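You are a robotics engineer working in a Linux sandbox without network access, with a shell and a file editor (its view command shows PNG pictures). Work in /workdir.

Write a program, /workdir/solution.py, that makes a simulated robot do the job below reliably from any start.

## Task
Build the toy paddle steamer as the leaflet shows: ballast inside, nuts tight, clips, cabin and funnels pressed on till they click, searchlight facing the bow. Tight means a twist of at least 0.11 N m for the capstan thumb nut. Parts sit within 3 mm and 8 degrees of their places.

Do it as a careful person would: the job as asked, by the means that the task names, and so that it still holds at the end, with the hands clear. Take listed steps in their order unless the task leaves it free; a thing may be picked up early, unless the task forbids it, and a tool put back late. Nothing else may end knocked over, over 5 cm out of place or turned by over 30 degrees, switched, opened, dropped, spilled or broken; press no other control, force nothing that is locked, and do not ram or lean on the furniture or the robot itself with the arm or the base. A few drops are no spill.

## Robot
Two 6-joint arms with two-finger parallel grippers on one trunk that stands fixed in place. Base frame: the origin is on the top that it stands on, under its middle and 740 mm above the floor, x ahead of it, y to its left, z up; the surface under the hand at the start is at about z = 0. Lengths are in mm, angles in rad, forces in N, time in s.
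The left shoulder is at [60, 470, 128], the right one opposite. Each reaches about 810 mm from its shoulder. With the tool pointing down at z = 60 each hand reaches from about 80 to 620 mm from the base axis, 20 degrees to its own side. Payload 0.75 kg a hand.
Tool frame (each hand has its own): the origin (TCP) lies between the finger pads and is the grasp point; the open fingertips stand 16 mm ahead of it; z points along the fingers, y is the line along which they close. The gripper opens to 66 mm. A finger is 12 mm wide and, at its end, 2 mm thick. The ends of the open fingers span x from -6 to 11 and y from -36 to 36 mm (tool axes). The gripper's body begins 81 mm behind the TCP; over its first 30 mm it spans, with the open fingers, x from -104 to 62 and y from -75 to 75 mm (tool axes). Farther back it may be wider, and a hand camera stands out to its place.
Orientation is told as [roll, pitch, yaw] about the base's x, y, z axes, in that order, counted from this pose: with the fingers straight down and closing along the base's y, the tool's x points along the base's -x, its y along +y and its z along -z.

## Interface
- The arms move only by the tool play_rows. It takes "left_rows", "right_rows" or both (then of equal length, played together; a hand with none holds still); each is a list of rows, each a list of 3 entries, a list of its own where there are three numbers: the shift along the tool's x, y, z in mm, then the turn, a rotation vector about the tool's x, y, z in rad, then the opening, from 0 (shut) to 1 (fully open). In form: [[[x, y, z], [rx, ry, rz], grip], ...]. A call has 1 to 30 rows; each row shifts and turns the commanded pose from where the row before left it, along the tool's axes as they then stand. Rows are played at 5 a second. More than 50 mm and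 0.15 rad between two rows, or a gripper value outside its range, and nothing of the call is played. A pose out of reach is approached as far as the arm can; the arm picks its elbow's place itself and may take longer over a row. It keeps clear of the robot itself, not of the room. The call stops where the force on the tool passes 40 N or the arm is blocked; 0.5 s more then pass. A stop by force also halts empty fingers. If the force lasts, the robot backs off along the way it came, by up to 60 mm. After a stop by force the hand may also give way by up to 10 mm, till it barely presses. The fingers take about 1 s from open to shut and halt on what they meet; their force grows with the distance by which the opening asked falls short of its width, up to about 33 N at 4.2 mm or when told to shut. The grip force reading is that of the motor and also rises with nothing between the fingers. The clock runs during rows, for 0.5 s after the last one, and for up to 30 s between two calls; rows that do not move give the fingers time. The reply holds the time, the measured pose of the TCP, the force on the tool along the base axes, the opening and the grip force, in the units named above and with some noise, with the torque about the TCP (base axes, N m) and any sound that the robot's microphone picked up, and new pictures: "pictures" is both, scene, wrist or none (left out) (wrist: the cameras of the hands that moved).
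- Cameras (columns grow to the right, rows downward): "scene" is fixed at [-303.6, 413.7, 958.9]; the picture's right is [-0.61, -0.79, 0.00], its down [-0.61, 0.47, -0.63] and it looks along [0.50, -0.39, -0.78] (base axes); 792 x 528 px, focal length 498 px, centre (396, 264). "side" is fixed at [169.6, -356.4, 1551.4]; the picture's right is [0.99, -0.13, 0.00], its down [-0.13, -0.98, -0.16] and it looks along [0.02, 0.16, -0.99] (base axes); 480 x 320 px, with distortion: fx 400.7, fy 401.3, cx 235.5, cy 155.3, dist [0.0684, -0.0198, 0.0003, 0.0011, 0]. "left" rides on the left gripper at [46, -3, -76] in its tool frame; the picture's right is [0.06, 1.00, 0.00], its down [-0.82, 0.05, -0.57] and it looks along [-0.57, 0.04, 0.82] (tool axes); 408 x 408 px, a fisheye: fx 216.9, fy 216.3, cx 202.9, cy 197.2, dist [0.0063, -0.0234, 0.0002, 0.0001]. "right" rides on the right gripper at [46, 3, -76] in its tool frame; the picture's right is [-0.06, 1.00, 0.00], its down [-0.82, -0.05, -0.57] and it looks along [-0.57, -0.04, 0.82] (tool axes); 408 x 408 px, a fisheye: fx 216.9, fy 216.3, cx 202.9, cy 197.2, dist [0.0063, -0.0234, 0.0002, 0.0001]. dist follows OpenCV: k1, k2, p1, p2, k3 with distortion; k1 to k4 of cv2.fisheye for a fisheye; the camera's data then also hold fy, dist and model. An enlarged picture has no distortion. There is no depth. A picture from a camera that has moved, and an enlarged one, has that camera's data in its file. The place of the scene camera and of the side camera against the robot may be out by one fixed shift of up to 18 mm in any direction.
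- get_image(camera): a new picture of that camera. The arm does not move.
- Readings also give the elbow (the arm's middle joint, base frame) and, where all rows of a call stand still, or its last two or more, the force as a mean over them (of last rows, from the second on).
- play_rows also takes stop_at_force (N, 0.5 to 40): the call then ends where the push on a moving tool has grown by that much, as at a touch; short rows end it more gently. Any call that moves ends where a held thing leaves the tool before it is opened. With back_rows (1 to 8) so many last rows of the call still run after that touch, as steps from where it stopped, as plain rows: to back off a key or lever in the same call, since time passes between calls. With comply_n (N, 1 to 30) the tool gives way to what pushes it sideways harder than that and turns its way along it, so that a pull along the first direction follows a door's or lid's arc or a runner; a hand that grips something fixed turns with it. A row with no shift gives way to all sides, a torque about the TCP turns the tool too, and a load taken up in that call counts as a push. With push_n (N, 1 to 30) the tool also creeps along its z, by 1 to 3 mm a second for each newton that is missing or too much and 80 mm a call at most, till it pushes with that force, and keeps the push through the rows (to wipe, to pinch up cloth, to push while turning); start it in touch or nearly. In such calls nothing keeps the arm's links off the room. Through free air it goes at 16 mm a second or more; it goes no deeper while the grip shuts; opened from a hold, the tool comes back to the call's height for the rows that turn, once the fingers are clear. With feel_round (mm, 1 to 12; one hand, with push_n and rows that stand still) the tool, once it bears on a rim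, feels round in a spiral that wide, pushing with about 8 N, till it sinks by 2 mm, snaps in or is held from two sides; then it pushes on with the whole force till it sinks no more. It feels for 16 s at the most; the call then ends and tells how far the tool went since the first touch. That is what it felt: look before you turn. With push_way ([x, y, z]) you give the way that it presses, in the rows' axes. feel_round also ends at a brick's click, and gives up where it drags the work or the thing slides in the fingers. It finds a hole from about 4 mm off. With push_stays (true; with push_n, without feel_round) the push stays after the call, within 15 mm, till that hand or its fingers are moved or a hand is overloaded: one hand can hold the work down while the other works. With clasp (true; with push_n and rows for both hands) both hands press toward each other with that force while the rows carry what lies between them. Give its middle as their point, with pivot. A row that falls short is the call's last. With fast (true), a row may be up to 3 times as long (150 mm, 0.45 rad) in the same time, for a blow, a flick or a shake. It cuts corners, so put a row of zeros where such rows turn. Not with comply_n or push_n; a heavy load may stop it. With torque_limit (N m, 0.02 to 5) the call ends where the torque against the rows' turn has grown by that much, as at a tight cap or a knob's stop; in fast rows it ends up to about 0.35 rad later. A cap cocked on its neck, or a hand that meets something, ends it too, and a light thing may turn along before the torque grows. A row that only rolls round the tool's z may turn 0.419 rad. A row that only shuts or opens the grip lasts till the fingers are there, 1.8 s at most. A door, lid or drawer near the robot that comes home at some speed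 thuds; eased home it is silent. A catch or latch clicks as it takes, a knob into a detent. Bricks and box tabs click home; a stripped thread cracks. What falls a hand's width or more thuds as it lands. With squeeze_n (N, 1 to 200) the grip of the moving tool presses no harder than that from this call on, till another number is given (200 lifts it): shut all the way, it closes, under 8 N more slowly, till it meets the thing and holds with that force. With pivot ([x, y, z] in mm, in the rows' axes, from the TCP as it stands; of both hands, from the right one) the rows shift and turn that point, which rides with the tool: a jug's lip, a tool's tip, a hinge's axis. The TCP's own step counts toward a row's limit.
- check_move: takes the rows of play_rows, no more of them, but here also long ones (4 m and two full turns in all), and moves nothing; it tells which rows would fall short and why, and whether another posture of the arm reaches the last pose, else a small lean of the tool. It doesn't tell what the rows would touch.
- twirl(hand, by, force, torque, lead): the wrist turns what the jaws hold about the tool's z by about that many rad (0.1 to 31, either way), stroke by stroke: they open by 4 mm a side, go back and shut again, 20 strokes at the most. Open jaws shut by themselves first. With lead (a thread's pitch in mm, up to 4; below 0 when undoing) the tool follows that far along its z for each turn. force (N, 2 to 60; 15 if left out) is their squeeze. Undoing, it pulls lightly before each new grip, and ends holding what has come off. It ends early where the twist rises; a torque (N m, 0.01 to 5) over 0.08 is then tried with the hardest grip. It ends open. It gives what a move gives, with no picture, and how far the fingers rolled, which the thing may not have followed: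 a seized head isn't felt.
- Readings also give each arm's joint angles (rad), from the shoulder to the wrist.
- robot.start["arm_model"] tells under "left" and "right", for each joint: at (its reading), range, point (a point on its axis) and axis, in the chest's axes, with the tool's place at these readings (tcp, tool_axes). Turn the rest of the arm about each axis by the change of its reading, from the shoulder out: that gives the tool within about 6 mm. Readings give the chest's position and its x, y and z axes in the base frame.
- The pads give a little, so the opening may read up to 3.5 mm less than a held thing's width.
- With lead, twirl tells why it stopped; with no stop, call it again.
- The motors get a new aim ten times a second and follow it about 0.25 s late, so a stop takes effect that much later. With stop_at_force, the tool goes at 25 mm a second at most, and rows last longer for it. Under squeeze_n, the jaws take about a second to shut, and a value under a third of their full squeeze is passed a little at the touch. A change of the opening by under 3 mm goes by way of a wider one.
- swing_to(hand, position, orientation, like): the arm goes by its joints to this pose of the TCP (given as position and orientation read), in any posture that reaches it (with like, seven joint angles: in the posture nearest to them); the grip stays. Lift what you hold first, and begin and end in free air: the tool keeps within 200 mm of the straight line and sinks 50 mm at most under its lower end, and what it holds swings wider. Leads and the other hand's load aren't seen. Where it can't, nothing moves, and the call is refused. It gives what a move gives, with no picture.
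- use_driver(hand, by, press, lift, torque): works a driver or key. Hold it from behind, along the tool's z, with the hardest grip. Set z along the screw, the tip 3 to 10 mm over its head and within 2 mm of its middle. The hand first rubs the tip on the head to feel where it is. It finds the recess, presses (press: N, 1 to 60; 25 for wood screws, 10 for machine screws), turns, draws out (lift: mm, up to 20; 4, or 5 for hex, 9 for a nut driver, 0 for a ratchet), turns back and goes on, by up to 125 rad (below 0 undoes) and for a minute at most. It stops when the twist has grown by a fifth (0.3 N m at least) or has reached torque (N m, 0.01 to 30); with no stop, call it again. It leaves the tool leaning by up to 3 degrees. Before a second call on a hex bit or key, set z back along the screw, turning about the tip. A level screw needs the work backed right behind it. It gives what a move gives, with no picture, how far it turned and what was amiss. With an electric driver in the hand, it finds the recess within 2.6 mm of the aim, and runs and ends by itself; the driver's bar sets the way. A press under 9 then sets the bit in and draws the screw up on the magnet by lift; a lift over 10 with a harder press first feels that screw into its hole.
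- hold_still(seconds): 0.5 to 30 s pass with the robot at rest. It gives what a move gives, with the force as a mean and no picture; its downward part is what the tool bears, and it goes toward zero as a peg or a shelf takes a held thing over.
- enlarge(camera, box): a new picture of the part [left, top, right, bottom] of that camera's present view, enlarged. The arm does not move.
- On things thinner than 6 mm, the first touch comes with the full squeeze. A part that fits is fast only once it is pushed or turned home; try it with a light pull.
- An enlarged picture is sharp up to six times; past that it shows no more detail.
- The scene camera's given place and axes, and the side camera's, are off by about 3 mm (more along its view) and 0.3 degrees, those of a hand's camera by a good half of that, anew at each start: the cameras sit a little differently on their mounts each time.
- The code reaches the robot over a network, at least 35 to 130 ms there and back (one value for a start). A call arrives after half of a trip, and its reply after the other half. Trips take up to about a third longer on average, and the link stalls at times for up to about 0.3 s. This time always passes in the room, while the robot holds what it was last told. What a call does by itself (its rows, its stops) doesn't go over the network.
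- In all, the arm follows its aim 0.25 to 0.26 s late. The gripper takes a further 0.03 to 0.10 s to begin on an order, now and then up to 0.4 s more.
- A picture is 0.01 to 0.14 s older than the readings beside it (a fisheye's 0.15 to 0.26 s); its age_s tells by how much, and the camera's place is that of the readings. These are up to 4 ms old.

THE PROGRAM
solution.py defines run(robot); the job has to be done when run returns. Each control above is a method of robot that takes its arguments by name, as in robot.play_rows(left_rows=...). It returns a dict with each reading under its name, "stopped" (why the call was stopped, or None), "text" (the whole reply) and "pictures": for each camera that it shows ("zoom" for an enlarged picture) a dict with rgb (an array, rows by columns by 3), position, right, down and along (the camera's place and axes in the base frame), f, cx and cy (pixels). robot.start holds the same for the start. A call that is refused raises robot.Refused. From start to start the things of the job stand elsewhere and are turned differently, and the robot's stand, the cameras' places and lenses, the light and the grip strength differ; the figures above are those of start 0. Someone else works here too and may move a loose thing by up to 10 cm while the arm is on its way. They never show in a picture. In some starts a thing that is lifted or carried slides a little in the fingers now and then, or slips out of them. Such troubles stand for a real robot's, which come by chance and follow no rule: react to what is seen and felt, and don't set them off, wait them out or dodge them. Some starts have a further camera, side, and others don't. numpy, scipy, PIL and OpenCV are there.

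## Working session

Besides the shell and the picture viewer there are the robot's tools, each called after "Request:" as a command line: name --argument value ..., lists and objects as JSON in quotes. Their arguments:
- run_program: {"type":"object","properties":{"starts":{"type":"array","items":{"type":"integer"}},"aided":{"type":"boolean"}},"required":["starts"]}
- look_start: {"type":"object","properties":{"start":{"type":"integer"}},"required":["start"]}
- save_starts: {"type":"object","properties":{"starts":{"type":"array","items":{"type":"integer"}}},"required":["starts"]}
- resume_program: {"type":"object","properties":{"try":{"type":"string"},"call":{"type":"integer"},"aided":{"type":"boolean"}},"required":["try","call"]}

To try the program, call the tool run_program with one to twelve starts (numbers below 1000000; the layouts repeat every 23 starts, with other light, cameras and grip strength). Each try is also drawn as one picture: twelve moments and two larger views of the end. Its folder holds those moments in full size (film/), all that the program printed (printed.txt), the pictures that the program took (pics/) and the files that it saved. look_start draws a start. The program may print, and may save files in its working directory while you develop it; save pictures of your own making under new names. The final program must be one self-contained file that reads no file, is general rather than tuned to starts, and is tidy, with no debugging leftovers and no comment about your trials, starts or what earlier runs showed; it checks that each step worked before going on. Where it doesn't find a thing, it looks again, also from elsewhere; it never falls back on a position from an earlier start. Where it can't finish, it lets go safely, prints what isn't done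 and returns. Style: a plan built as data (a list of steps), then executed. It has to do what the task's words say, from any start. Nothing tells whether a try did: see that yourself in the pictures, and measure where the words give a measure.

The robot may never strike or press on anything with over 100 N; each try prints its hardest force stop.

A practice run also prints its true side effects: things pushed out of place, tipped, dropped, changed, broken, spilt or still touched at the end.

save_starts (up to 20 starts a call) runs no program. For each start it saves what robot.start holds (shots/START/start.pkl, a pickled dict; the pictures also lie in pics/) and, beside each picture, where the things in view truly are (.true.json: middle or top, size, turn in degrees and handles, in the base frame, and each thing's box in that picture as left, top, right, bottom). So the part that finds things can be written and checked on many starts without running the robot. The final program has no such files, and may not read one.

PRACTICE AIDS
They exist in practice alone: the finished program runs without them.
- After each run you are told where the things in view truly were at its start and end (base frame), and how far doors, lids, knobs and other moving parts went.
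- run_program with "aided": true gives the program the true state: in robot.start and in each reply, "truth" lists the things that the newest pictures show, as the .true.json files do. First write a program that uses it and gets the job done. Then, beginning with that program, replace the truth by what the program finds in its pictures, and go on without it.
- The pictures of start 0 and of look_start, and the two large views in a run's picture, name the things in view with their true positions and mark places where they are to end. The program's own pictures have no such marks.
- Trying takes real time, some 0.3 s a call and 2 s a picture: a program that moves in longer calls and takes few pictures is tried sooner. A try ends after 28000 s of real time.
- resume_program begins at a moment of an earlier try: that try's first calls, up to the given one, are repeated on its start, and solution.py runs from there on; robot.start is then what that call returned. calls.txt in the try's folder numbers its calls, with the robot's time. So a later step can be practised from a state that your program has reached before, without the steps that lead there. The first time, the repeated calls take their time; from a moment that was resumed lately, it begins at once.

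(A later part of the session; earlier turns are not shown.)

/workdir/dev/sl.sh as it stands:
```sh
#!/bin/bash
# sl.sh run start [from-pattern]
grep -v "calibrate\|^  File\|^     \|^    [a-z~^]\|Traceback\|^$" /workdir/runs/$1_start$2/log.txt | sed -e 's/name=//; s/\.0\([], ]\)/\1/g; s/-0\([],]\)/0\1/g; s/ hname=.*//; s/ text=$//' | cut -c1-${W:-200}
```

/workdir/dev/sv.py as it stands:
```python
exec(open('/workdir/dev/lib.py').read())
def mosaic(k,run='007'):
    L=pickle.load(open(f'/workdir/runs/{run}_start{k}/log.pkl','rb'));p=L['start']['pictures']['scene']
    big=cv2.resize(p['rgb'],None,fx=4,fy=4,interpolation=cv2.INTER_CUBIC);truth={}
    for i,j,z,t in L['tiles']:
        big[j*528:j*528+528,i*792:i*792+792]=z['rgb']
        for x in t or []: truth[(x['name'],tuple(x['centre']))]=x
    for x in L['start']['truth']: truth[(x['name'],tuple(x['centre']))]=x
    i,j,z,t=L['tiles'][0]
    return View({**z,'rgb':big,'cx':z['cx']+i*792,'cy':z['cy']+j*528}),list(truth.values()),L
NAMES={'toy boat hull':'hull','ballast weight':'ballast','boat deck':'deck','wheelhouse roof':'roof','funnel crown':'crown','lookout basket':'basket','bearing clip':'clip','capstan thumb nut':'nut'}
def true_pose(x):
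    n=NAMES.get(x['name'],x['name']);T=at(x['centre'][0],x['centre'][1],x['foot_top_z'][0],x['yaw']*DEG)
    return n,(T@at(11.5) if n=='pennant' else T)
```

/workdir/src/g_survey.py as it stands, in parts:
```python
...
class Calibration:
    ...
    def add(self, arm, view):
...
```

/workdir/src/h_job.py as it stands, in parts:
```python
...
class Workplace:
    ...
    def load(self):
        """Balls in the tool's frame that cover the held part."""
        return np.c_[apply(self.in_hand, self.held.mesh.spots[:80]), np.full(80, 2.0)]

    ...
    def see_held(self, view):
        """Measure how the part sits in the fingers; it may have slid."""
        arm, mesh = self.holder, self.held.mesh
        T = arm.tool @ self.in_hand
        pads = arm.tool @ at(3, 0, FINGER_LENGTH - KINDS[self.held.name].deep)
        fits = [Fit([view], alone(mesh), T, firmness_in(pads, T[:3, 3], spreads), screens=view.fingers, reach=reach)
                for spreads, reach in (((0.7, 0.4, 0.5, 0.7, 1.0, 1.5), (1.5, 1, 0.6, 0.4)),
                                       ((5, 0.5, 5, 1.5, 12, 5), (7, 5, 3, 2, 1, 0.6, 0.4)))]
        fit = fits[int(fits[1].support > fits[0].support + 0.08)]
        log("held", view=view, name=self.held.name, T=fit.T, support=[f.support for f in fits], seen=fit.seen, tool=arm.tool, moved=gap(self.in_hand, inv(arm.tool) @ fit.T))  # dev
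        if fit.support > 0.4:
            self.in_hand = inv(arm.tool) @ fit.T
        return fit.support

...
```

```bash
cd /workdir && for r in 016 017 018 019; do echo "=== $r"; tail -n 42 runs/${r}_start5/log.txt | cut -c1-210 | tail -n 22; done; grep -h " boat " runs/014_start5/log.txt | awk '{print $5,$6}' | sed 's/support=//; s/seen=//' | tr '\n' ';'
```

```text
=== 016
settled c461 q6=-2.707 lag=-3 [308.6  41.9  79.6] F [ 1. -1.  1.] M [-0.02, -0.04, -0.02] w 32.9 0.0 
grip c462 q6=-2.707 lag=-3 [308.4  42.1  79.1] F [-1.  3.  1.] M [-0.19, -0.03, 0.0] w 0.0 0.0 
press c463 q6=-2.707 lag=0 [308.  43.  79.] F [-2.  4. -0.] M [-0.02, 0.02, 0.0] w 0.0 0.0 
roll c464 q6=-2.314 lag=6 [307.8  42.6  78.8] F [ 1. -1.  2.] M [0.1, 0.01, -0.01] w 0.0 0.0 
roll c465 q6=-1.912 lag=5 [308.   42.6  78.5] F [ 2. -3.  2.] M [0.15, 0.08, 0.04] w 0.0 0.1 
roll c466 q6=-1.518 lag=11 [308.1  42.9  78.3] F [ 2. -3.  2.] M [0.09, 0.04, 0.02] w 0.0 0.0 
roll c467 q6=-1.114 lag=7 [308.   43.   78.1] F [ 1. -2.  1.] M [0.1, 0.04, 0.02] w 0.0 0.1 
roll c468 q6=-0.715 lag=8 [308.1  43.1  77.9] F [ 1. -2.  1.] M [0.07, 0.04, 0.02] w 0.0 0.1 
roll c469 q6=-0.313 lag=6 [307.9  43.   77.8] F [-0.  1.  0.] M [-0.09, -0.04, 0.04] w 0.0 0.0 
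roll c470 q6=0.085 lag=7 [307.9  43.1  77.7] F [ 2. -2.  1.] M [0.05, 0.08, 0.04] w 0.0 0.1 
roll c471 q6=0.486 lag=7 [308.   43.3  77.6] F [-1.  1. -0.] M [-0.17, -0.13, 0.01] w 0.0 0.1 
roll c472 q6=0.886 lag=7 [308.   43.4  77.7] F [-3.  6. -1.] M [-0.16, -0.11, 0.04] w 0.0 0.1 
roll c473 q6=1.289 lag=4 [308.1  43.4  77.9] F [-3.  6. -1.] M [-0.22, -0.13, 0.02] w 0.0 0.0 
roll c474 q6=1.682 lag=10 [308.1  43.5  77.8] F [ 1. -2.  2.] M [0.07, 0.08, 0.02] w 0.0 0.1 
roll c475 q6=2.086 lag=7 [307.7  43.3  77. ] F [ 0. -1.  0.] M [-0.03, -0.02, 0.02] w 0.0 0.0 
roll c476 q6=2.484 lag=8 [307.9  43.4  77. ] F [-3.  5. -1.] M [-0.18, -0.1, -0.01] w 0.0 0.1 
[('oat hull', [318.0, 17.0, 29.0], [0.0, 58.0], -90.0, 0), ('humb nut', [234.0, 132.0, 14.0], [0.0, 27.0], 23.0, 0)]
back c481 q6=-2.695 lag=-5 [307.8  42.8  79.3] F [ 2. -3. -0.] M [0.13, 0.06, -0.04] w 32.8 0.2 
#19 t805 c482 nut name=nut at=[306.77,38.72,71.44] support=0.56
settled c485 q6=-2.702 lag=7 [306.6  37.8  82.8] F [  6. -10.   1.] M [0.21, 0.1, -0.02] w 32.8 0.0 
grip c486 q6=-2.702 lag=7 [306.5  38.   83.1] F [ 4. -8. -0.] M [0.13, 0.06, -0.03] w 0.9 0.0 
press c487 q6=-2.699 lag=1 [305.7  40.   78.6] F [-0. -0. -0.] M [-0.26, -0.08, -0.02] w 0.9 0.0 
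=== 017
#23 t515 c326 held name=nut support=[0.93,0.94] seen=213 moved=[1.22,-0.07,-0.38,-0.0,0.08,0.0]
#24 t515 c326 mouth name=hull support=0.83 seen=36 moved=[0.94,-1.95,0.09,0.0,0.0,-0.01] hname=nut
#25 t526 c334 trim tries=6 miss=[-0.36,-0.02,0.0,-3.29,-1.76,-0.25] above=8.12
#26 t528 c336 dip name=nut aside=[0.0,-0.8] miss=[4.1,-1.55,-0.86,3.7,1.96,0.25]
#27 t530 c338 held name=nut support=[0.93,0.94] seen=215 moved=[3.74,0.18,-1.1,-0.01,0.19,0.0]
#28 t530 c338 mouth name=hull support=0.79 seen=47 moved=[0.64,-1.66,0.28,0.0,-0.0,-0.01] hname=nut
#29 t541 c346 trim tries=6 miss=[0.09,0.74,0.0,-9.72,-5.0,-0.05] above=7.95
#30 t543 c348 dip name=nut aside=[1.7,0.0] miss=[4.98,-1.16,-2.27,10.3,5.49,0.0]
#31 t549 c352 held name=nut support=[0.66,0.86] seen=224 moved=[3.16,0.29,-3.46,-0.0,0.18,0.01]
#32 t549 c352 mouth name=hull support=0.98 seen=25 moved=[0.48,2.32,-0.11,-0.0,0.0,-0.0] hname=nut
#33 t557 c358 trim tries=5 miss=[-0.32,-0.04,0.0,-10.02,-4.72,-0.13] above=5.27
#34 t560 c360 dip name=nut aside=[-1.7,0.0] miss=[-2.24,-0.31,-2.66,10.62,5.3,0.12]
Traceback (most recent call last):
  File "solution.py", line 2023, in run
    try: f(robot)
         ~^^^^^^^
  File "solution.py", line 2038, in run
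    mouth=job.enter(step,turn);job.push_home(step,mouth)
  File "solution.py", line 1881, in enter
    raise Trouble(f"the {step.name} does not go on")
<run_path>.Trouble: the nut does not go on

=== 018
high c337 q6=2.09 lag=4 [313.2  48.1  79.3] M 0.1 w 22.9 
[('hull', [319.0, -19.0, 29.0], -90.0)]
80.0/2/7 79.9/5/9 79.8/5/9 79.8/3/6 79.7/4/8 79.7/4/3 79.8/4/12 79.8/7/12 79.8/4/7 79.9/3/6 79.3/5/8 79.3/10/4 79.0/3/0
[('hull', [319.0, -19.0, 29.0], -90.0)]
back c344 q6=-2.70 lag=-4 [313.5  47.3  81.4] M 0.0 w 32.9 
#14 t557 c345 nut name=nut at=[312.98,48.59,49.61] support=0.98
settled c347 q6=-2.70 lag=3 [312.7  48.5  78.5] M 0.07 w 32.9 
grip c348 q6=-2.70 lag=4 [312.7  49.   78.4] M 0.0 w 22.9 
press c349 q6=-2.70 lag=2 [312.5  48.9  77.9] M -0.02 w 22.8 
77.9/2/2 77.9/4/1 77.8/3/5 77.7/5/7 77.7/2/4 77.6/7/2 77.6/8/7 77.5/6/5 77.5/3/4 77.5/2/5 77.4/2/5 77.4/2/1 76.5/4/5
[('hull', [318.0, -18.0, 29.0], -89.0)]
back c367 q6=-2.70 lag=-5 [312.6  47.5  77.2] M -0.03 w 32.7 
#15 t597 c368 nut name=nut at=[312.49,46.17,54.47] support=0.86
settled c371 q6=-2.70 lag=-3 [312.1  46.   83.7] M -0.02 w 32.7 
grip c372 q6=-2.70 lag=2 [312.1  44.6  84. ] M -0.03 w 22.9 
press c373 q6=-2.70 lag=-1 [312.2  44.6  84. ] M 0.02 w 22.9 
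83.9/4/3 83.0/7/3 82.6/8/6 82.3/5/9 82.1/5/3 81.9/0/1 82.0/6/4 82.0/4/-1 82.0/1/2 82.0/4/4 81.8/6/-0 81.8/3/7 81.8/7/1
[('hull', [314.0, -20.0, 29.0], -88.0)]
back c391 q6=-2.69 lag=-6 [312.5  44.2  82.7] M -0.05 w 32.5 
#16 t638 c392 nut name=nut at=[310.96,38.69,65.23] support=0.7
settled c395 q6=-2.70 lag=0 [310.4  39.8  94.8] M 0.04 w 32.5 
grip c396 q6=-2.70 lag=-4 [310.5  39.7  95.5] M -0.04 w 0.0 
=== 019
high c458 q6=-2.10 lag=17 [331.7  59.6  71.1] M 0.12 w 22.7 
[('hull', [320.0, -6.0, 29.0], -104.0)]
high c460 q6=-1.80 lag=8 [332.3  60.1  69.9] M 0.04 w 21.9 
[('hull', [319.0, -6.0, 29.0], -104.0)]
high c462 q6=-1.51 lag=23 [332.6  60.2  69.8] M 0.21 w 21.8 
[('hull', [309.0, -3.0, 29.0], -112.0)]
squeeze 18
high c465 q6=-1.20 lag=18 [332.   60.   69.5] M 0.22 w 21.4 
[('hull', [293.0, 5.0, 29.0], -126.0)]
high c467 q6=-0.91 lag=22 [331.6  59.9  69.6] M 0.21 w 21.4 
[('hull', [280.0, 19.0, 29.0], -141.0)]
high c469 q6=-0.61 lag=20 [331.7  60.1  69.2] M 0.18 w 21.4 
[('hull', [270.0, 37.0, 29.0], -157.0)]
squeeze 22
high c472 q6=-0.31 lag=20 [331.4  60.1  68.3] M 0.15 w 21.4 
[('hull', [265.0, 57.0, 29.0], -174.0)]
high c474 q6=-0.01 lag=20 [330.7  60.   67.8] M 0.2 w 21.1 
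[('hull', [266.0, 77.0, 29.0], 170.0)]
high c476 q6=0.28 lag=32 [330.4  60.3  67.4] M 0.34 w 20.9 
[('hull', [272.0, 94.0, 29.0], 156.0)]
squeeze 26
10/13 12/17 4/8 21/23 22/18 21/22 18/20 15/20 20/20 34/32
0.89 386;0.92 516;0.96 389;0.94 512;0.91 422;0.94 359;0.9 242;0.92 283;0.99 103;0.84 404;0.8 247;0.83 339;0.88 216;0.87 327;0.86 213;0.77 391;0.91 233;0.65 384;0.77 127;0.86 329;0.82 216;0.81 305;0.82 273;0.79 312;0.85 174;0.87 266;0.82 210;0.79 274;0.77 265;0.74 295;0.85 202;0.82 265;0.9 122;0.83 183;0.9 122;0.83 227;0.8 83;0.86 157;0.81 124;0.82 143;
```

```bash
cd /workdir && cat runs/014_start5/printed.txt | head -20; tail -n 32 runs/019_start5/solution.py; dev/sl.sh 014 5 | sed -n '/== step 9/,$p' | grep "==\|dip\|press\|seat\|TEXT\|mouth" | cut -c1-150
```

```text
cpu 40 mem 265
    job=load_state(Counted(robot),'/workdir/runs/014_start5',7);step=PLAN[7]
    job.take(step);arm=job.holder;thing=job.held
    turn=job.best_seat(job.seat_of(step),step.depth+25)
    job.travel(arm,arm.chain.solve(lifted(job.seat_of(step)@turn,step.depth+25)@inv(job.in_hand)))
    mouth=job.enter(step,turn);job.push_home(step,mouth)
    def truth():
        r=job.robot.get_image(camera=arm.side)
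        return [(t['name'][-4:],t['centre'],t['yaw']) for t in r['truth'] if ('capstan' in t['name'] and t['centre'][2]>40) or 'hull' in t['name']]
    def note(tag): say(tag,f"c{STATE['calls']} q6={arm.told[5]:.2f} lag={(arm.aim[5]-arm.told[5])*1000:.0f}",arm.tool[:3,3].round(1),'M',arm.reply[arm.side+'_wrist_torque'][2],'w',arm.width,arm.heard)
    note('start');say(truth())
    squeeze=6;arm.grip(0,squeeze_n=squeeze);high=0;z=50.7
    for stroke in range(12):
        line=[];q0=arm.aim[5];save_state(job,100+stroke)
        if z>46: arm.roll(2.7-arm.aim[5]);note('rolled')
        while arm.aim[5]<2.4:
            arm.roll(.3);M=arm.reply[arm.side+'_wrist_torque'][2];lag=(arm.aim[5]-arm.told[5])*1000
            line.append(f'{M*100:.0f}/{lag:.0f}')
            if abs(M)>.11 or high:
                high+=1;note('high');say(truth())
                if high%3==0:
                    squeeze+=4;say('squeeze',squeeze);arm.grip(0,squeeze_n=squeeze)
                    if squeeze>22: say(*line);return
        say(*line,truth());z=max(z-(arm.aim[5]-q0)/2/PI,44)
        arm.ease();arm.grip(33);arm.roll(-2.7-arm.aim[5])
        thing.T=at(*arm.tool[:2,3],z)
        view=arm.look(apply(thing.T,thing.mesh.points),10)
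        fit=max((Fit([view],alone(thing.mesh),thing.T@at(x,y),firmness(3,.4,.3,10),screens=view.fingers,reach=(2,1.2,.8,.5)) for x,y in np.r_[[[0,0]],circle(2,6)]),key=lambda f:f.support)
        log('nut',view=view,name='nut',T=fit.T,at=fit.T[:3,3],z=z,support=fit.support,tool_at=arm.tool[:3,3])
        arm.settle(pose(np.r_[fit.T[:2,3],z+29.7],arm.tool[:3,:3]),within=1.0)
        arm.grip(0);note('grip')
        if arm.width<15: return
        arm.dip(arm.tool[:3,3],1.0,rest=1)
== step 9 cabin call 361 t 728 cpu 29
#168 t751 c375 mouth deck support=0.84 seen=124 moved=[-0.2,-4.32,-0.53,0,0,0]
#170 t755 c378 mouth deck support=0.92 seen=152 moved=[-0.17,-3.67,-0.48,0,0.01,0.01]
#172 t764 c385 dip cabin aside=[0,0] miss=[0.11,-0.12,-7.52,-0.87,0.15,0.07]
   TEXT heard: snap
#173 t766 c386 press newtons=3 left=1.28 force=[3.07,7.9,12.92] heard=heard: snap
#175 t771 c392 seat cabin support=0.88 seen=350 miss=[-0.1,0.2,0.47,0.78,0.46,0.31]
== step 10 port funnel call 392 t 771 cpu 30
#182 t793 c406 mouth cabin support=0.87 seen=179 moved=[-0.18,0.68,0.25,0.01,0,0]
#184 t798 c410 mouth cabin support=0.88 seen=131 moved=[-0.16,1.87,-0.25,0,-0.01,0.01]
   TEXT heard: snap
#186 t810 c419 dip funnel aside=[0,0] miss=[-1.06,-0.16,-7.44,-0.59,1.05,-0.04]
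#187 t813 c421 press newtons=3 left=4.72 force=[-2.49,-1.52,9.19] heard=heard: snap
#189 t819 c427 seat funnel support=0.97 seen=313 miss=[-0.78,-0.74,6.58,0.13,-0.77,-0.74]
== step 11 starboard funnel call 427 t 819 cpu 31
#196 t842 c442 mouth cabin support=0.89 seen=221 moved=[0.71,0.41,0.12,0.01,-0.02,0]
#198 t844 c444 mouth cabin support=0.92 seen=179 moved=[0.68,0.16,0.06,0,-0.02,0]
   TEXT heard: snap
#200 t858 c454 dip funnel aside=[0,0] miss=[-0.54,-0.05,-8.6,-1.46,1.17,0.03]
#201 t860 c455 press newtons=3 left=3.59 force=[-1.27,-2.51,14.36] heard=heard: snap
#203 t865 c461 seat funnel support=0.95 seen=311 miss=[-0.67,-0.31,6.01,-0.07,-0.95,-2.09]
== step 12 wheelhouse call 461 t 865 cpu 32
#212 t892 c478 mouth cabin support=0.87 seen=237 moved=[-0.15,0.26,-0.23,0,0,0.01]
#214 t894 c480 mouth cabin support=0.99 seen=141 moved=[-0.04,0.49,0.03,0,0,0.01]
#216 t900 c485 dip wheelhouse aside=[0,0] miss=[-0.05,0.01,-6.46,-1.47,-0.09,-0.08]
#217 t902 c486 press newtons=1.5 left=1.64 force=[4.57,8.58,10.88] heard=
#219 t908 c492 seat wheelhouse support=0.78 seen=301 miss=[0.82,0.41,1.44,0.72,2.2,0.95]
== step 13 port crown call 492 t 908 cpu 33
#226 t925 c504 mouth funnel support=0.9 seen=240 moved=[-0.29,-0.32,2.11,-0.01,-0.01,0]
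#228 t929 c507 mouth funnel support=0.95 seen=205 moved=[-0.3,-0.48,2.75,0,-0.01,0]
#230 t940 c516 dip crown aside=[0,0] miss=[0.52,-0.14,-8.53,-1.14,0.8,-0.03]
#231 t942 c517 press newtons=1.5 left=-0.03 force=[-0.13,-1.71,5.54] heard=
#233 t948 c523 seat crown support=0.96 seen=270 miss=[-0.54,-0.04,2.6,-0.98,0.39,-0.45]
== step 14 starboard crown call 523 t 948 cpu 34
#240 t971 c537 mouth funnel support=0.9 seen=319 moved=[-0.58,0.11,1.67,0,-0.01,0]
#242 t975 c540 mouth funnel support=0.95 seen=198 moved=[-0.93,-0.32,2.95,-0.01,-0.01,0]
#244 t981 c545 dip crown aside=[0,0] miss=[0.39,-0.12,-7.61,-0.61,0.43,0]
#245 t983 c546 press newtons=1.5 left=0.79 force=[0.87,1.71,8.97] heard=
#247 t989 c552 seat crown support=0.98 seen=267 miss=[-1.12,1.08,2.93,-0.38,0.59,0.18]
== step 15 roof call 552 t 989 cpu 35
#254 t1014 c566 mouth wheelhouse support=0.85 seen=114 moved=[-0.06,0.18,0.17,-0.01,0,0.01]
#256 t1018 c569 mouth wheelhouse support=0 seen=0 moved=[0,0,0,0,0,0]
#258 t1030 c579 dip roof aside=[0,0] miss=[0.66,-0.77,-5.2,-1.28,0.88,-0.12]
#259 t1032 c580 press newtons=1.5 left=1.7 force=[3.93,6.55,7.7] heard=
#261 t1038 c586 seat roof support=0.95 seen=235 miss=[0.47,0.42,0.78,0.47,0.09,0.04]
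== step 16 mast call 586 t 1038 cpu 36
   TEXT heard: pop
#270 t1061 c601 mouth deck support=0.94 seen=131 moved=[-0.06,0.24,-0.18,0.01,0,0]
#272 t1063 c603 mouth deck support=0.93 seen=100 moved=[0.51,0.21,0.04,0,0,0]
#274 t1071 c609 dip mast aside=[0,0] miss=[-0.57,-0.07,-11.53,-0.83,1.45,-0.15]
#275 t1074 c611 press newtons=1.5 left=-0.8 force=[0.07,-0.21,8.34] heard=
#277 t1080 c617 seat mast support=1 seen=249 miss=[1.25,-0.36,-2.78,0.09,-0.83,-0.88]
== step 17 searchlight call 617 t 1080 cpu 37
#284 t1101 c630 mouth roof support=0.9 seen=127 moved=[-0.76,0.21,1.75,-0.01,0,0]
#286 t1103 c632 mouth roof support=0.8 seen=100 moved=[-0.6,0.37,1.89,0,0,0.01]
#288 t1116 c642 dip searchlight aside=[0,0] miss=[-0.05,-0.84,-3.27,-0.83,0.8,0.23]
#290 t1119 c645 mouth roof support=0.81 seen=126 moved=[0.07,1.52,1.68,0.01,0,0]
#292 t1133 c655 dip searchlight aside=[0.9,0] miss=[0.53,-0.35,-5.66,-1.73,0.45,0.03]
   TEXT heard: snap
#293 t1136 c657 press newtons=1.5 left=2.31 force=[3.79,6.63,10.3] heard=heard: snap
#295 t1142 c663 seat searchlight support=0.96 seen=231 miss=[-0.76,-0.09,6.17,-0.32,0.17,-0.25]
== step 18 basket call 663 t 1142 cpu 38
#302 t1172 c679 mouth mast support=1 seen=51 moved=[-0.4,-0.21,0,-0.01,-0.01,0]
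#304 t1178 c683 mouth mast support=1 seen=110 moved=[-0.41,0.36,0.11,0,-0.01,0]
#306 t1184 c688 dip basket aside=[0,0] miss=[-0.09,0.1,-9.51,-1.77,1.48,0.01]
#307 t1188 c690 press newtons=1.5 left=0.5 force=[3.1,3.5,2.67] heard=
#309 t1194 c696 seat basket support=0.99 seen=309 miss=[-0.58,0.84,-0.7,-0.54,-0.25,0.52]
== step 19 pennant call 696 t 1194 cpu 39
#316 t1223 c711 mouth mast support=0.96 seen=145 moved=[-0.32,0.58,0.05,0.01,-0.01,0]
#318 t1227 c714 mouth mast support=0.97 seen=96 moved=[-0.48,0.76,0,0.01,-0.01,0]
#320 t1234 c720 dip pennant aside=[0,0] miss=[0.52,-0.35,-11.87,-2.39,2.15,-0.26]
#321 t1238 c722 press newtons=1.5 left=-0.92 force=[-1.64,-1.66,3.65] heard=
#323 t1244 c728 seat pennant support=0.97 seen=298 miss=[-1.59,-0.43,2.74,0.44,-1.65,0.04]
== step 20  call 728 t 1244 cpu 40
```

```bash
cd /workdir && cat dev/bundle.py dev/f1.py; cat dev/p1.py; cat dev/pm.py | head -80
```

```text
def bundle(make,p,groups,sig=2.,iters=(2,1.5,1,1,.7,.7,.6),count=500,show=True):
    """make(**p)->Mesh or tuple of meshes; groups: dict(T,belief,prior?,items=[(view,local,screens,meshindex)])"""
    names=list(p);p=dict(p);p0=np.array([p[k] for k in names],float);K=len(names);N=K+6*len(groups)
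    tup=lambda m:m if isinstance(m,tuple) else (m,)
    for g in groups: g.setdefault('prior',g['T'].copy())
    for width in iters:
        M=tup(make(**p));Ms=[tup(make(**{**p,k:p[k]+1e-3})) for k in names];parts=[]
        for gi,g in enumerate(groups):
            for v,local,screens,mi in g['items']:
                m=M[mi];T=g['T']@local;o=Outline(v,[(m,T)],screens,count)
                if len(o.points)<8: continue
                Jp=motion_rows(v,o,g['T'][:3,3]);src=m.source[o.piece];t=(m.begin[o.piece]+m.share[o.piece]*o.part)[:,None]
                pt=lambda q:q.ends[0][src]*(1-t)+q.ends[1][src]*t
                Jm=np.stack([np.sum(((pt(q[mi])-pt(m))/1e-3)@T[:3,:3].T*Jp[:,:3],1) if k!='rho' else np.sum(o.dent*Jp[:,:3],1) for k,q in zip(names,Ms)],1)
                sc=v.scale(o.points[np.argmin(norm(o.points-v.T[:3,3]))]);px=int(np.clip(np.ceil(width*sc),3,30))
                parts.append((np.c_[Jm,Jp],np.r_[np.arange(K),K+6*gi+np.arange(6)],*o.contrasts(v,px),px,np.hypot(.35,.15*sc),min(o.spacing/12,1),gi))
        B=np.zeros((N,N));B[:K,:K]=np.eye(K)/np.array(sig)**2;away=np.zeros(N);away[:K]=p0-[p[k] for k in names]
        for gi,g in enumerate(groups): s=slice(K+6*gi,K+6*gi+6);B[s,s]=g['belief'];away[s]=gap(g['T'],g['prior'])
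        step=np.zeros(N)
        for share in (.5,.4,.3,.25,.2):
            H=B.copy();gr=B@away
            for J,idx,off,st,px,noise,worth,gi in parts:
                aim,w=pull(off,st,J@step[idx],max(share*px,2*noise));groups[gi]['support']=w.mean()/.8;w=w*worth/noise**2
                H[np.ix_(idx,idx)]+=J.T@(J*w[:,None]);gr[idx]+=J.T@(w*aim)
            step=np.linalg.solve(H,gr)
        for k,d in zip(names,step): p[k]+=d
        for gi,g in enumerate(groups): g['T']=nudged(g['T'],step[K+6*gi:K+6*gi+6])
    sd=np.sqrt(np.diag(np.linalg.inv(H)))
    if show: print(' '.join(f'{k}={p[k]:.2f}({s:.2f})' for k,s in zip(names,sd)),'| support',np.percentile([g.get('support',0) for g in groups],[10,50,90]),len(groups))
    return p
exec(open('/workdir/dev/sv.py').read());exec(open('/workdir/dev/bundle.py').read())
def tip(side,pts):
    c=np.array(pts)[::side]*[1,side,1]
    m=Mesh(loft("black",(c[:,:2],c[:,2]),(np.tile(c[:,:2].mean(0),(len(c),1)),c[:,2].mean())));m.sharp&=m.source<3
    return m
def make(ax,ay,bx,by,cx,cy,dx,dy,z):
    P=[(ax,ay,-20),(bx,by,z),(cx,cy,z),(dx,dy,-20)];return tip(1,P),tip(-1,P)
G=[]
for k in range(10):
    L=pickle.load(open(f'runs/007_start{k}/log.pkl','rb'));F=L['fingers']
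    for o in (0,5):
        it=[]
        for s,w,T,M,p in (F[o],F[o+2]):
            v=View(p);v.T=M;w=66 if w>60 else w
            it+=[(v,inv(M)@at(y=sg*w/2),(),i) for i,sg in enumerate((1,-1))]
        G.append(dict(T=M.copy(),belief=firmness(1.2,1.2,.15,.15),items=it))
p=bundle(make,dict(ax=16,ay=15,bx=9,by=.3,cx=-.5,cy=0,dx=-13,dy=1,z=16),G,sig=5,iters=(5,4,3,2,2,1.5,1,1,.7,.7))
d=np.array([gap(g['prior'],g['T']) for g in G]);print(d[:,:3].T,d[:,3:].std(0)/DEG)
ims=[]
for g in G[:4]:
    for j in(0,2):
        v=g['items'][j][0];ims.append(draw(v,[(make(**p)[i],g['T']@g['items'][j+i][1]) for i in(0,1)]))
montage(ims[:4],'/tmp/a.png',4,size=400)
# offline planner check on saved layouts, using the mosaic detections
exec(open('/workdir/dev/sv.py').read())
import types,time
def log(tag,**kw):
    if tag=='plan': OUT.append(f"{kw['name'][:5]}:{kw['side'][0]}{kw['cost']:.0f}"+(f"/{kw['lean']:.0f}" if kw['lean'] else '')+('>' if kw['relay'] is not None else ''))
for k in map(int,sys.argv[1:]):
    OUT=[];S=pickle.load(open(f'shots/{k}/start.pkl','rb'));job=Builder(types.SimpleNamespace(start=S));B=job.bench;seen={}
    for f in glob.glob(f'shots/{k}/pics/*.true.json'):
        for x in json.load(open(f))['things']: seen[(x['name'],tuple(x['centre']))]=x
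    B.things=[Thing(*true_pose(x)) for x in seen.values()];job.hull=B.named('hull')[0];job.hull.place=at();job.fitted['hull']=job.hull
    sc=View(S['pictures']['scene']);sc.balance()
    for name,m in (("leaflet",(600,0)),("hull tray",(330,330)),("fittings tray",(330,-370))): B.things+=hunt(sc,name,B.things,region=(np.array(m),200))[:1]
    for t in B.things: t.score=1
    tr=B.named('fittings tray')[0];B.walls=tr.T[:2,3]+ALCOVE;B.things+=[Thing('funnel',tr.T@at(35,y,4)) for y in(96,32)];B.bare[:]=True
    rng=np.random.default_rng(k)
    for name in PARTS:
        while len(B.named(name))<KINDS[name].count:
            p=np.array([rng.uniform(50,560),rng.uniform(-600,600),0])
            if B.side_room(p[None])[0]>MESHES[name].radius+15 and (name!='cabin' or p[1]<0): B.things.append(Thing(name,at(p[0],p[1],floor_level(p,B.things),rng.uniform(-3,3))))
    t0=time.time()
    for step in PLAN:
        for _ in range(3):
            try: thing,arm,g,relay=job.plan(step,[t for t in B.loose() if t.name==step.name])
            except Trouble as e: OUT.append('FAIL');thing=[t for t in B.loose() if t.name==step.name][0];break
            if relay is None: break
            thing.T=relay
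        thing.place=job.fitted[step.on].place@step.seat;thing.T=job.hull.T@thing.place;job.fitted[step.label]=thing
    print(k,job.hull.T[:2,3],round(yaw_of(job.hull.T)/DEG),f'{time.time()-t0:.0f}s',' '.join(OUT))
# parametric models (dev); P = default parameters
from types import SimpleNamespace as NS
def boat_outline(stern,shoulder,bow,half,n=10,e=1.):
    a=np.linspace(-PI/2,PI/2,2*n+1)
    return np.r_[np.c_[shoulder+(bow-shoulder)*np.abs(np.cos(a))**e,half*np.sin(a)],[[stern,half],[stern,-half]]]
def rounded(length,width,r,x=0.):
    a=np.array([0,30,60,90])*DEG
    return np.concatenate([c+r*np.c_[np.cos(a+k*PI/2),np.sin(a+k*PI/2)] for k,c in enumerate(rectangle(length-2*r,width-2*r,x))])
def peg(col,r,z0,z1,ch,x=0,y=0,n=24,place=None): return lathe(col,[(r,z0),(r,z1),(0,z1)],x,y,n=n,place=place)
def hull(p):
    top=boat_outline(p.stern,p.sh,p.bow,p.half,e=p.e);bot=boat_outline(p.stern,p.sh0,p.bow0,p.half0,e=p.e)
    k=np.r_[[0]*2,1,2,3,3,3,3,3,3,3,4,4,4,4,4,4,4,5,6,7,8,9,10,11,12,13,14,15]
    k=np.r_[12,13,14,[15]*8,[0]*7,1,2,3,4,5,6,7,8,9,10,11]
    j=np.r_[np.arange(21),[21]*4,[22]*4]
    top=top[j];bot=bot[j];well=rounded(p.wl,p.ww,4,p.wx)[k]
    L=[loft('blue',(bot,p.z0),(top,p.top-p.band),(top,p.top),(well,p.top),(well,p.floor),(well*0,p.floor))]
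    for s in (-1,1):
        L.append(block('blue',p.stern-p.tail,p.aw,p.a0,p.az,(p.stern+p.tail)/2,s*p.ay))
        for t in (-1,1): L.append(block('blue',p.ft,p.fw,p.az,p.fz,p.fx+t*p.fd,s*p.ay))
        L.append(block('blue',p.rl,p.rt,p.floor,p.rz,p.rx,s*p.ry))
        L.append(block('blue',p.rt,p.rw,p.floor,p.rz,p.rx+s*p.rd,0))
    for x in (p.s1,p.s2): L.append(peg('steel',p.sr,p.top,p.sz,1,x,n=12))
    return Mesh(*L)
def deck(p):
    o=boat_outline(p.stern,p.sh,p.bow,p.half,e=p.e)
    L=[loft('tan',(o,p.t),(o*0,p.t)),block('tan',p.cl,p.cw,p.t,p.cz,p.cx)]
    for s in (-1,1): L.append(peg('tan',p.pr,p.t,p.pz,p.pc,p.px,s*p.py))
    for x in (p.h1,p.h2): L.append(lathe('black',[(p.hr,p.t+.01),(0,p.t+.01)],x))
    L.append(lathe('tan',[(p.mr,p.t),(p.mr,p.mz),(p.mi,p.mz),(p.mi,p.t)],p.mx))
    return Mesh(*L)
def cabin(p):
    L=[block('white',p.l,p.w,0,p.h),block('white',p.bl,p.bl,p.h,p.bz,p.bx)]
    for s in (-1,1):
        L.append(peg('white',p.pr,p.h,p.pz,p.pc,p.px,s*p.py))
        for k in range(6):
            L.append(loft('glass',(rectangle(p.gl,p.gh,p.gx+(k-2.5)*p.gd,0),0),(rectangle(0,0,p.gx+(k-2.5)*p.gd,0),0),place=pose((0,s*(p.w/2+.02),p.gz),rot([-s*PI/2,0,0]))))
    return Mesh(*L)
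def house(p):
    L=[loft('white',(rectangle(p.l,p.l),0),(rectangle(p.l,p.l),p.h),(rectangle(p.i,p.i),p.h),(rectangle(p.i,p.i),0))]
    return Mesh(*L)
def roof(p): return Mesh(block('red',p.pl,p.pl,0,p.z0),block('red',p.l,p.l,p.z0,p.z1),peg('red',p.r,p.z1,p.z2,p.c))
def crown(p):
    star=np.where(np.arange(32)%4==2,1,np.where(np.arange(32)%4==0,p.k2,p.k1))[:,None]
    return Mesh(loft('yellow',(circle(p.r,32),0),(circle(p.r,32),p.z1),(circle(p.R,32)*star,p.h),(circle(p.Ri,32)*star,p.h),(circle(p.ri,32),p.z2),(circle(p.ri,32),0)))
def basket(p): return Mesh(lathe('green',[(p.r,p.z0),(p.r,p.h),(p.i,p.h),(p.i,p.f),(p.hole,p.f),(p.hole,p.z1)],n=32))
def mast(p): return Mesh(lathe('brown',[(p.r1,p.z0),(p.r1,p.z1),(p.r2,p.z1),(p.r2,p.z2),(p.r3,p.z2),(p.r3,p.z3),(0,p.z3)]),lathe('grey',[(p.sr,0),(p.sr,p.sz),(p.si,p.sz),(p.si,0)]))
def funnel(p): return Mesh(lathe(['black','red','black','black','black','black'],[(p.r,0),(p.r,p.b0),(p.r,p.b1),(p.r,p.z1),(p.r2,p.z1),(p.r2,p.z2),(0,p.z2)]))
def ring(p):
    a=np.arange(13)*PI/6-PI/2
    return Mesh(lathe('orange',np.c_[p.R+p.r*np.cos(a),p.r+p.r*np.sin(a)],n=32))
def pennant(p):
    flag=np.array([[-p.r+.2,p.f0],[-p.r+.2,p.f1],[-p.l,p.f2]])
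    return Mesh(lathe('red',[(p.r,0),(p.r,p.h),(p.i,p.h),(p.i,0)]),prism('red',flag,-p.t,p.t,place=pose((0,0,0),rot([PI/2,0,0]))))
def clip(p): return Mesh(block('yellow',p.l,p.w,p.z,p.h),*[block('yellow',p.t,p.w,0,p.z,s*(p.l-p.t)/2) for s in (-1,1)])
def ballast(p): return Mesh(block('steel',p.l,p.w,0,p.h))
def light(p):
    lamp=lathe(['yellow']*6+['white'],[(0,p.x0),(p.r0,p.x0),(p.r1,p.x1),(p.r1,p.x2),(p.r2,p.x2),(p.r2,p.x3),(p.r3,p.x3),(0,p.x3)],place=pose((0,0,p.z),rot([0,PI/2,0])))
    return Mesh(lathe('yellow',[(p.r,0),(p.r,p.h),(p.rb,p.h),(p.rb,p.h2),(0,p.h2)]),lamp)
def nut(p): return Mesh(lathe('black',[(p.r0,0),(p.r0,p.z0),(p.r1,p.z1),(p.r1,p.z2),(p.r,p.z3),(p.r,p.z4),(p.r5,p.z5),(p.r5*.5,p.z6),(0,p.z7)]))
def wheel(p):
    Y=pose((0,0,29),rot([-PI/2,0,0]));L=[]
    for s in (-1,1):
        a,b=sorted([s*p.y0,s*p.y1])
        L.append(lathe('red',[(p.Ri,a),(p.R,a),(p.R,b),(p.Ri,b),(p.Ri,a)],place=Y,n=32))
    L.append(lathe('red',[(0,-p.yh),(p.rh,-p.yh),(p.rh,p.yh),(0,p.yh)],place=Y))
    L.append(lathe('steel',[(0,-p.ya),(p.ra,-p.ya),(p.ra,p.ya),(0,p.ya)],place=Y))
    m=Mesh(*L);d=Mesh(lathe('red',[(0,-p.y1+.7),(p.R-2,-p.y1+.7),(p.R-2,p.y1-.7),(0,p.y1-.7)],place=Y))
    m.triangles=np.r_[m.triangles,d.triangles];m.normals=np.r_[m.normals,d.normals]
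    return m
P=dict(
 hull=dict(z0=4,a0=5.5,band=8,stern=-95,sh=85,bow=170,half=55,e=1,sh0=80,bow0=158,half0=50,top=40,wl=134,ww=74,wx=15.5,floor=8,tail=-170,aw=14,az=30,ay=47,ft=5,fw=14,fz=41,fx=-136,fd=7.5,rl=58,rt=2.5,rz=11,rx=15.5,ry=17,rw=23,rd=41.5,s1=-68,s2=98.5,sr=3,sz=57),
 deck=dict(stern=-127,sh=45,bow=127,half=52,e=1,t=3,cl=101,cw=46,cz=13,cx=-27.5,pr=6,pz=14,pc=1,px=-109,py=36,h1=-107,h2=59.3,hr=3.6,mr=10,mi=6.5,mz=22,mx=107.5),
 cabin=dict(l=108,w=53,h=32,bl=30,bz=38,bx=-28,pr=6,pz=44,pc=1,px=38,py=15,gl=11,gh=11,gx=0,gd=16,gz=19),
 house=dict(l=36,h=28,i=31),
 roof=dict(pl=30,z0=6,l=44,z1=10,r=6.5,z2=21,c=1),
 crown=dict(r=10,z1=7,R=12.5,Ri=10.5,h=13,ri=6.8,z2=7,k1=.935,k2=.905),
 basket=dict(z0=1.7,z1=1.7,r=13,h=14,i=11,f=3,hole=4.7),
 mast=dict(z0=0,r1=6,z1=48,r2=4,z2=82,r3=2.7,z3=104,c=.7,sr=9.5,sz=14,si=7),
 funnel=dict(r=10,b0=48,b1=58,z1=70,c=.7,r2=6,z2=80,c2=1),
 ring=dict(R=10.2,r=3.8),
```

```bash
cd /workdir && python3 -c "
import json,glob,collections
S=collections.defaultdict(set)
for f in glob.glob('shots/*/pics/*.true.json'):
    for t in json.load(open(f))['things']:
        if t['tilt']==0: S[t['name']].add(tuple(t['size']))
for k,v in S.items(): print(k,v)
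"; cat dev/sv.py | head -30; python3 dev/lg.py 014_start5 189 187 295 233 309 323 108 66 w=1600
```

```text
toy boat hull {(340.0, 110.0, 58.0)}
ballast weight {(80.0, 30.0, 16.0)}
paddle wheel {(58.0, 108.0, 58.0)}
boat deck {(254.0, 104.0, 22.0)}
life ring {(28.0, 28.0, 8.0)}
wheelhouse {(36.0, 36.0, 28.0)}
wheelhouse roof {(44.0, 44.0, 21.0)}
searchlight {(21.0, 21.0, 31.0)}
funnel crown {(25.0, 25.0, 13.0)}
mast {(12.0, 12.0, 104.0)}
lookout basket {(26.0, 26.0, 14.0)}
pennant {(36.0, 12.0, 18.0)}
bearing clip {(28.0, 16.0, 16.0)}
capstan thumb nut {(24.0, 24.0, 27.0)}
exec(open('/workdir/dev/lib.py').read())
def mosaic(k,run='007'):
    L=pickle.load(open(f'/workdir/runs/{run}_start{k}/log.pkl','rb'));p=L['start']['pictures']['scene']
    big=cv2.resize(p['rgb'],None,fx=4,fy=4,interpolation=cv2.INTER_CUBIC);truth={}
    for i,j,z,t in L['tiles']:
        big[j*528:j*528+528,i*792:i*792+792]=z['rgb']
        for x in t or []: truth[(x['name'],tuple(x['centre']))]=x
    for x in L['start']['truth']: truth[(x['name'],tuple(x['centre']))]=x
    i,j,z,t=L['tiles'][0]
    return View({**z,'rgb':big,'cx':z['cx']+i*792,'cy':z['cy']+j*528}),list(truth.values()),L
NAMES={'toy boat hull':'hull','ballast weight':'ballast','boat deck':'deck','wheelhouse roof':'roof','funnel crown':'crown','lookout basket':'basket','bearing clip':'clip','capstan thumb nut':'nut'}
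def true_pose(x):
    n=NAMES.get(x['name'],x['name']);T=at(x['centre'][0],x['centre'][1],x['foot_top_z'][0],x['yaw']*DEG)
    return n,(T@at(11.5) if n=='pennant' else T)
```

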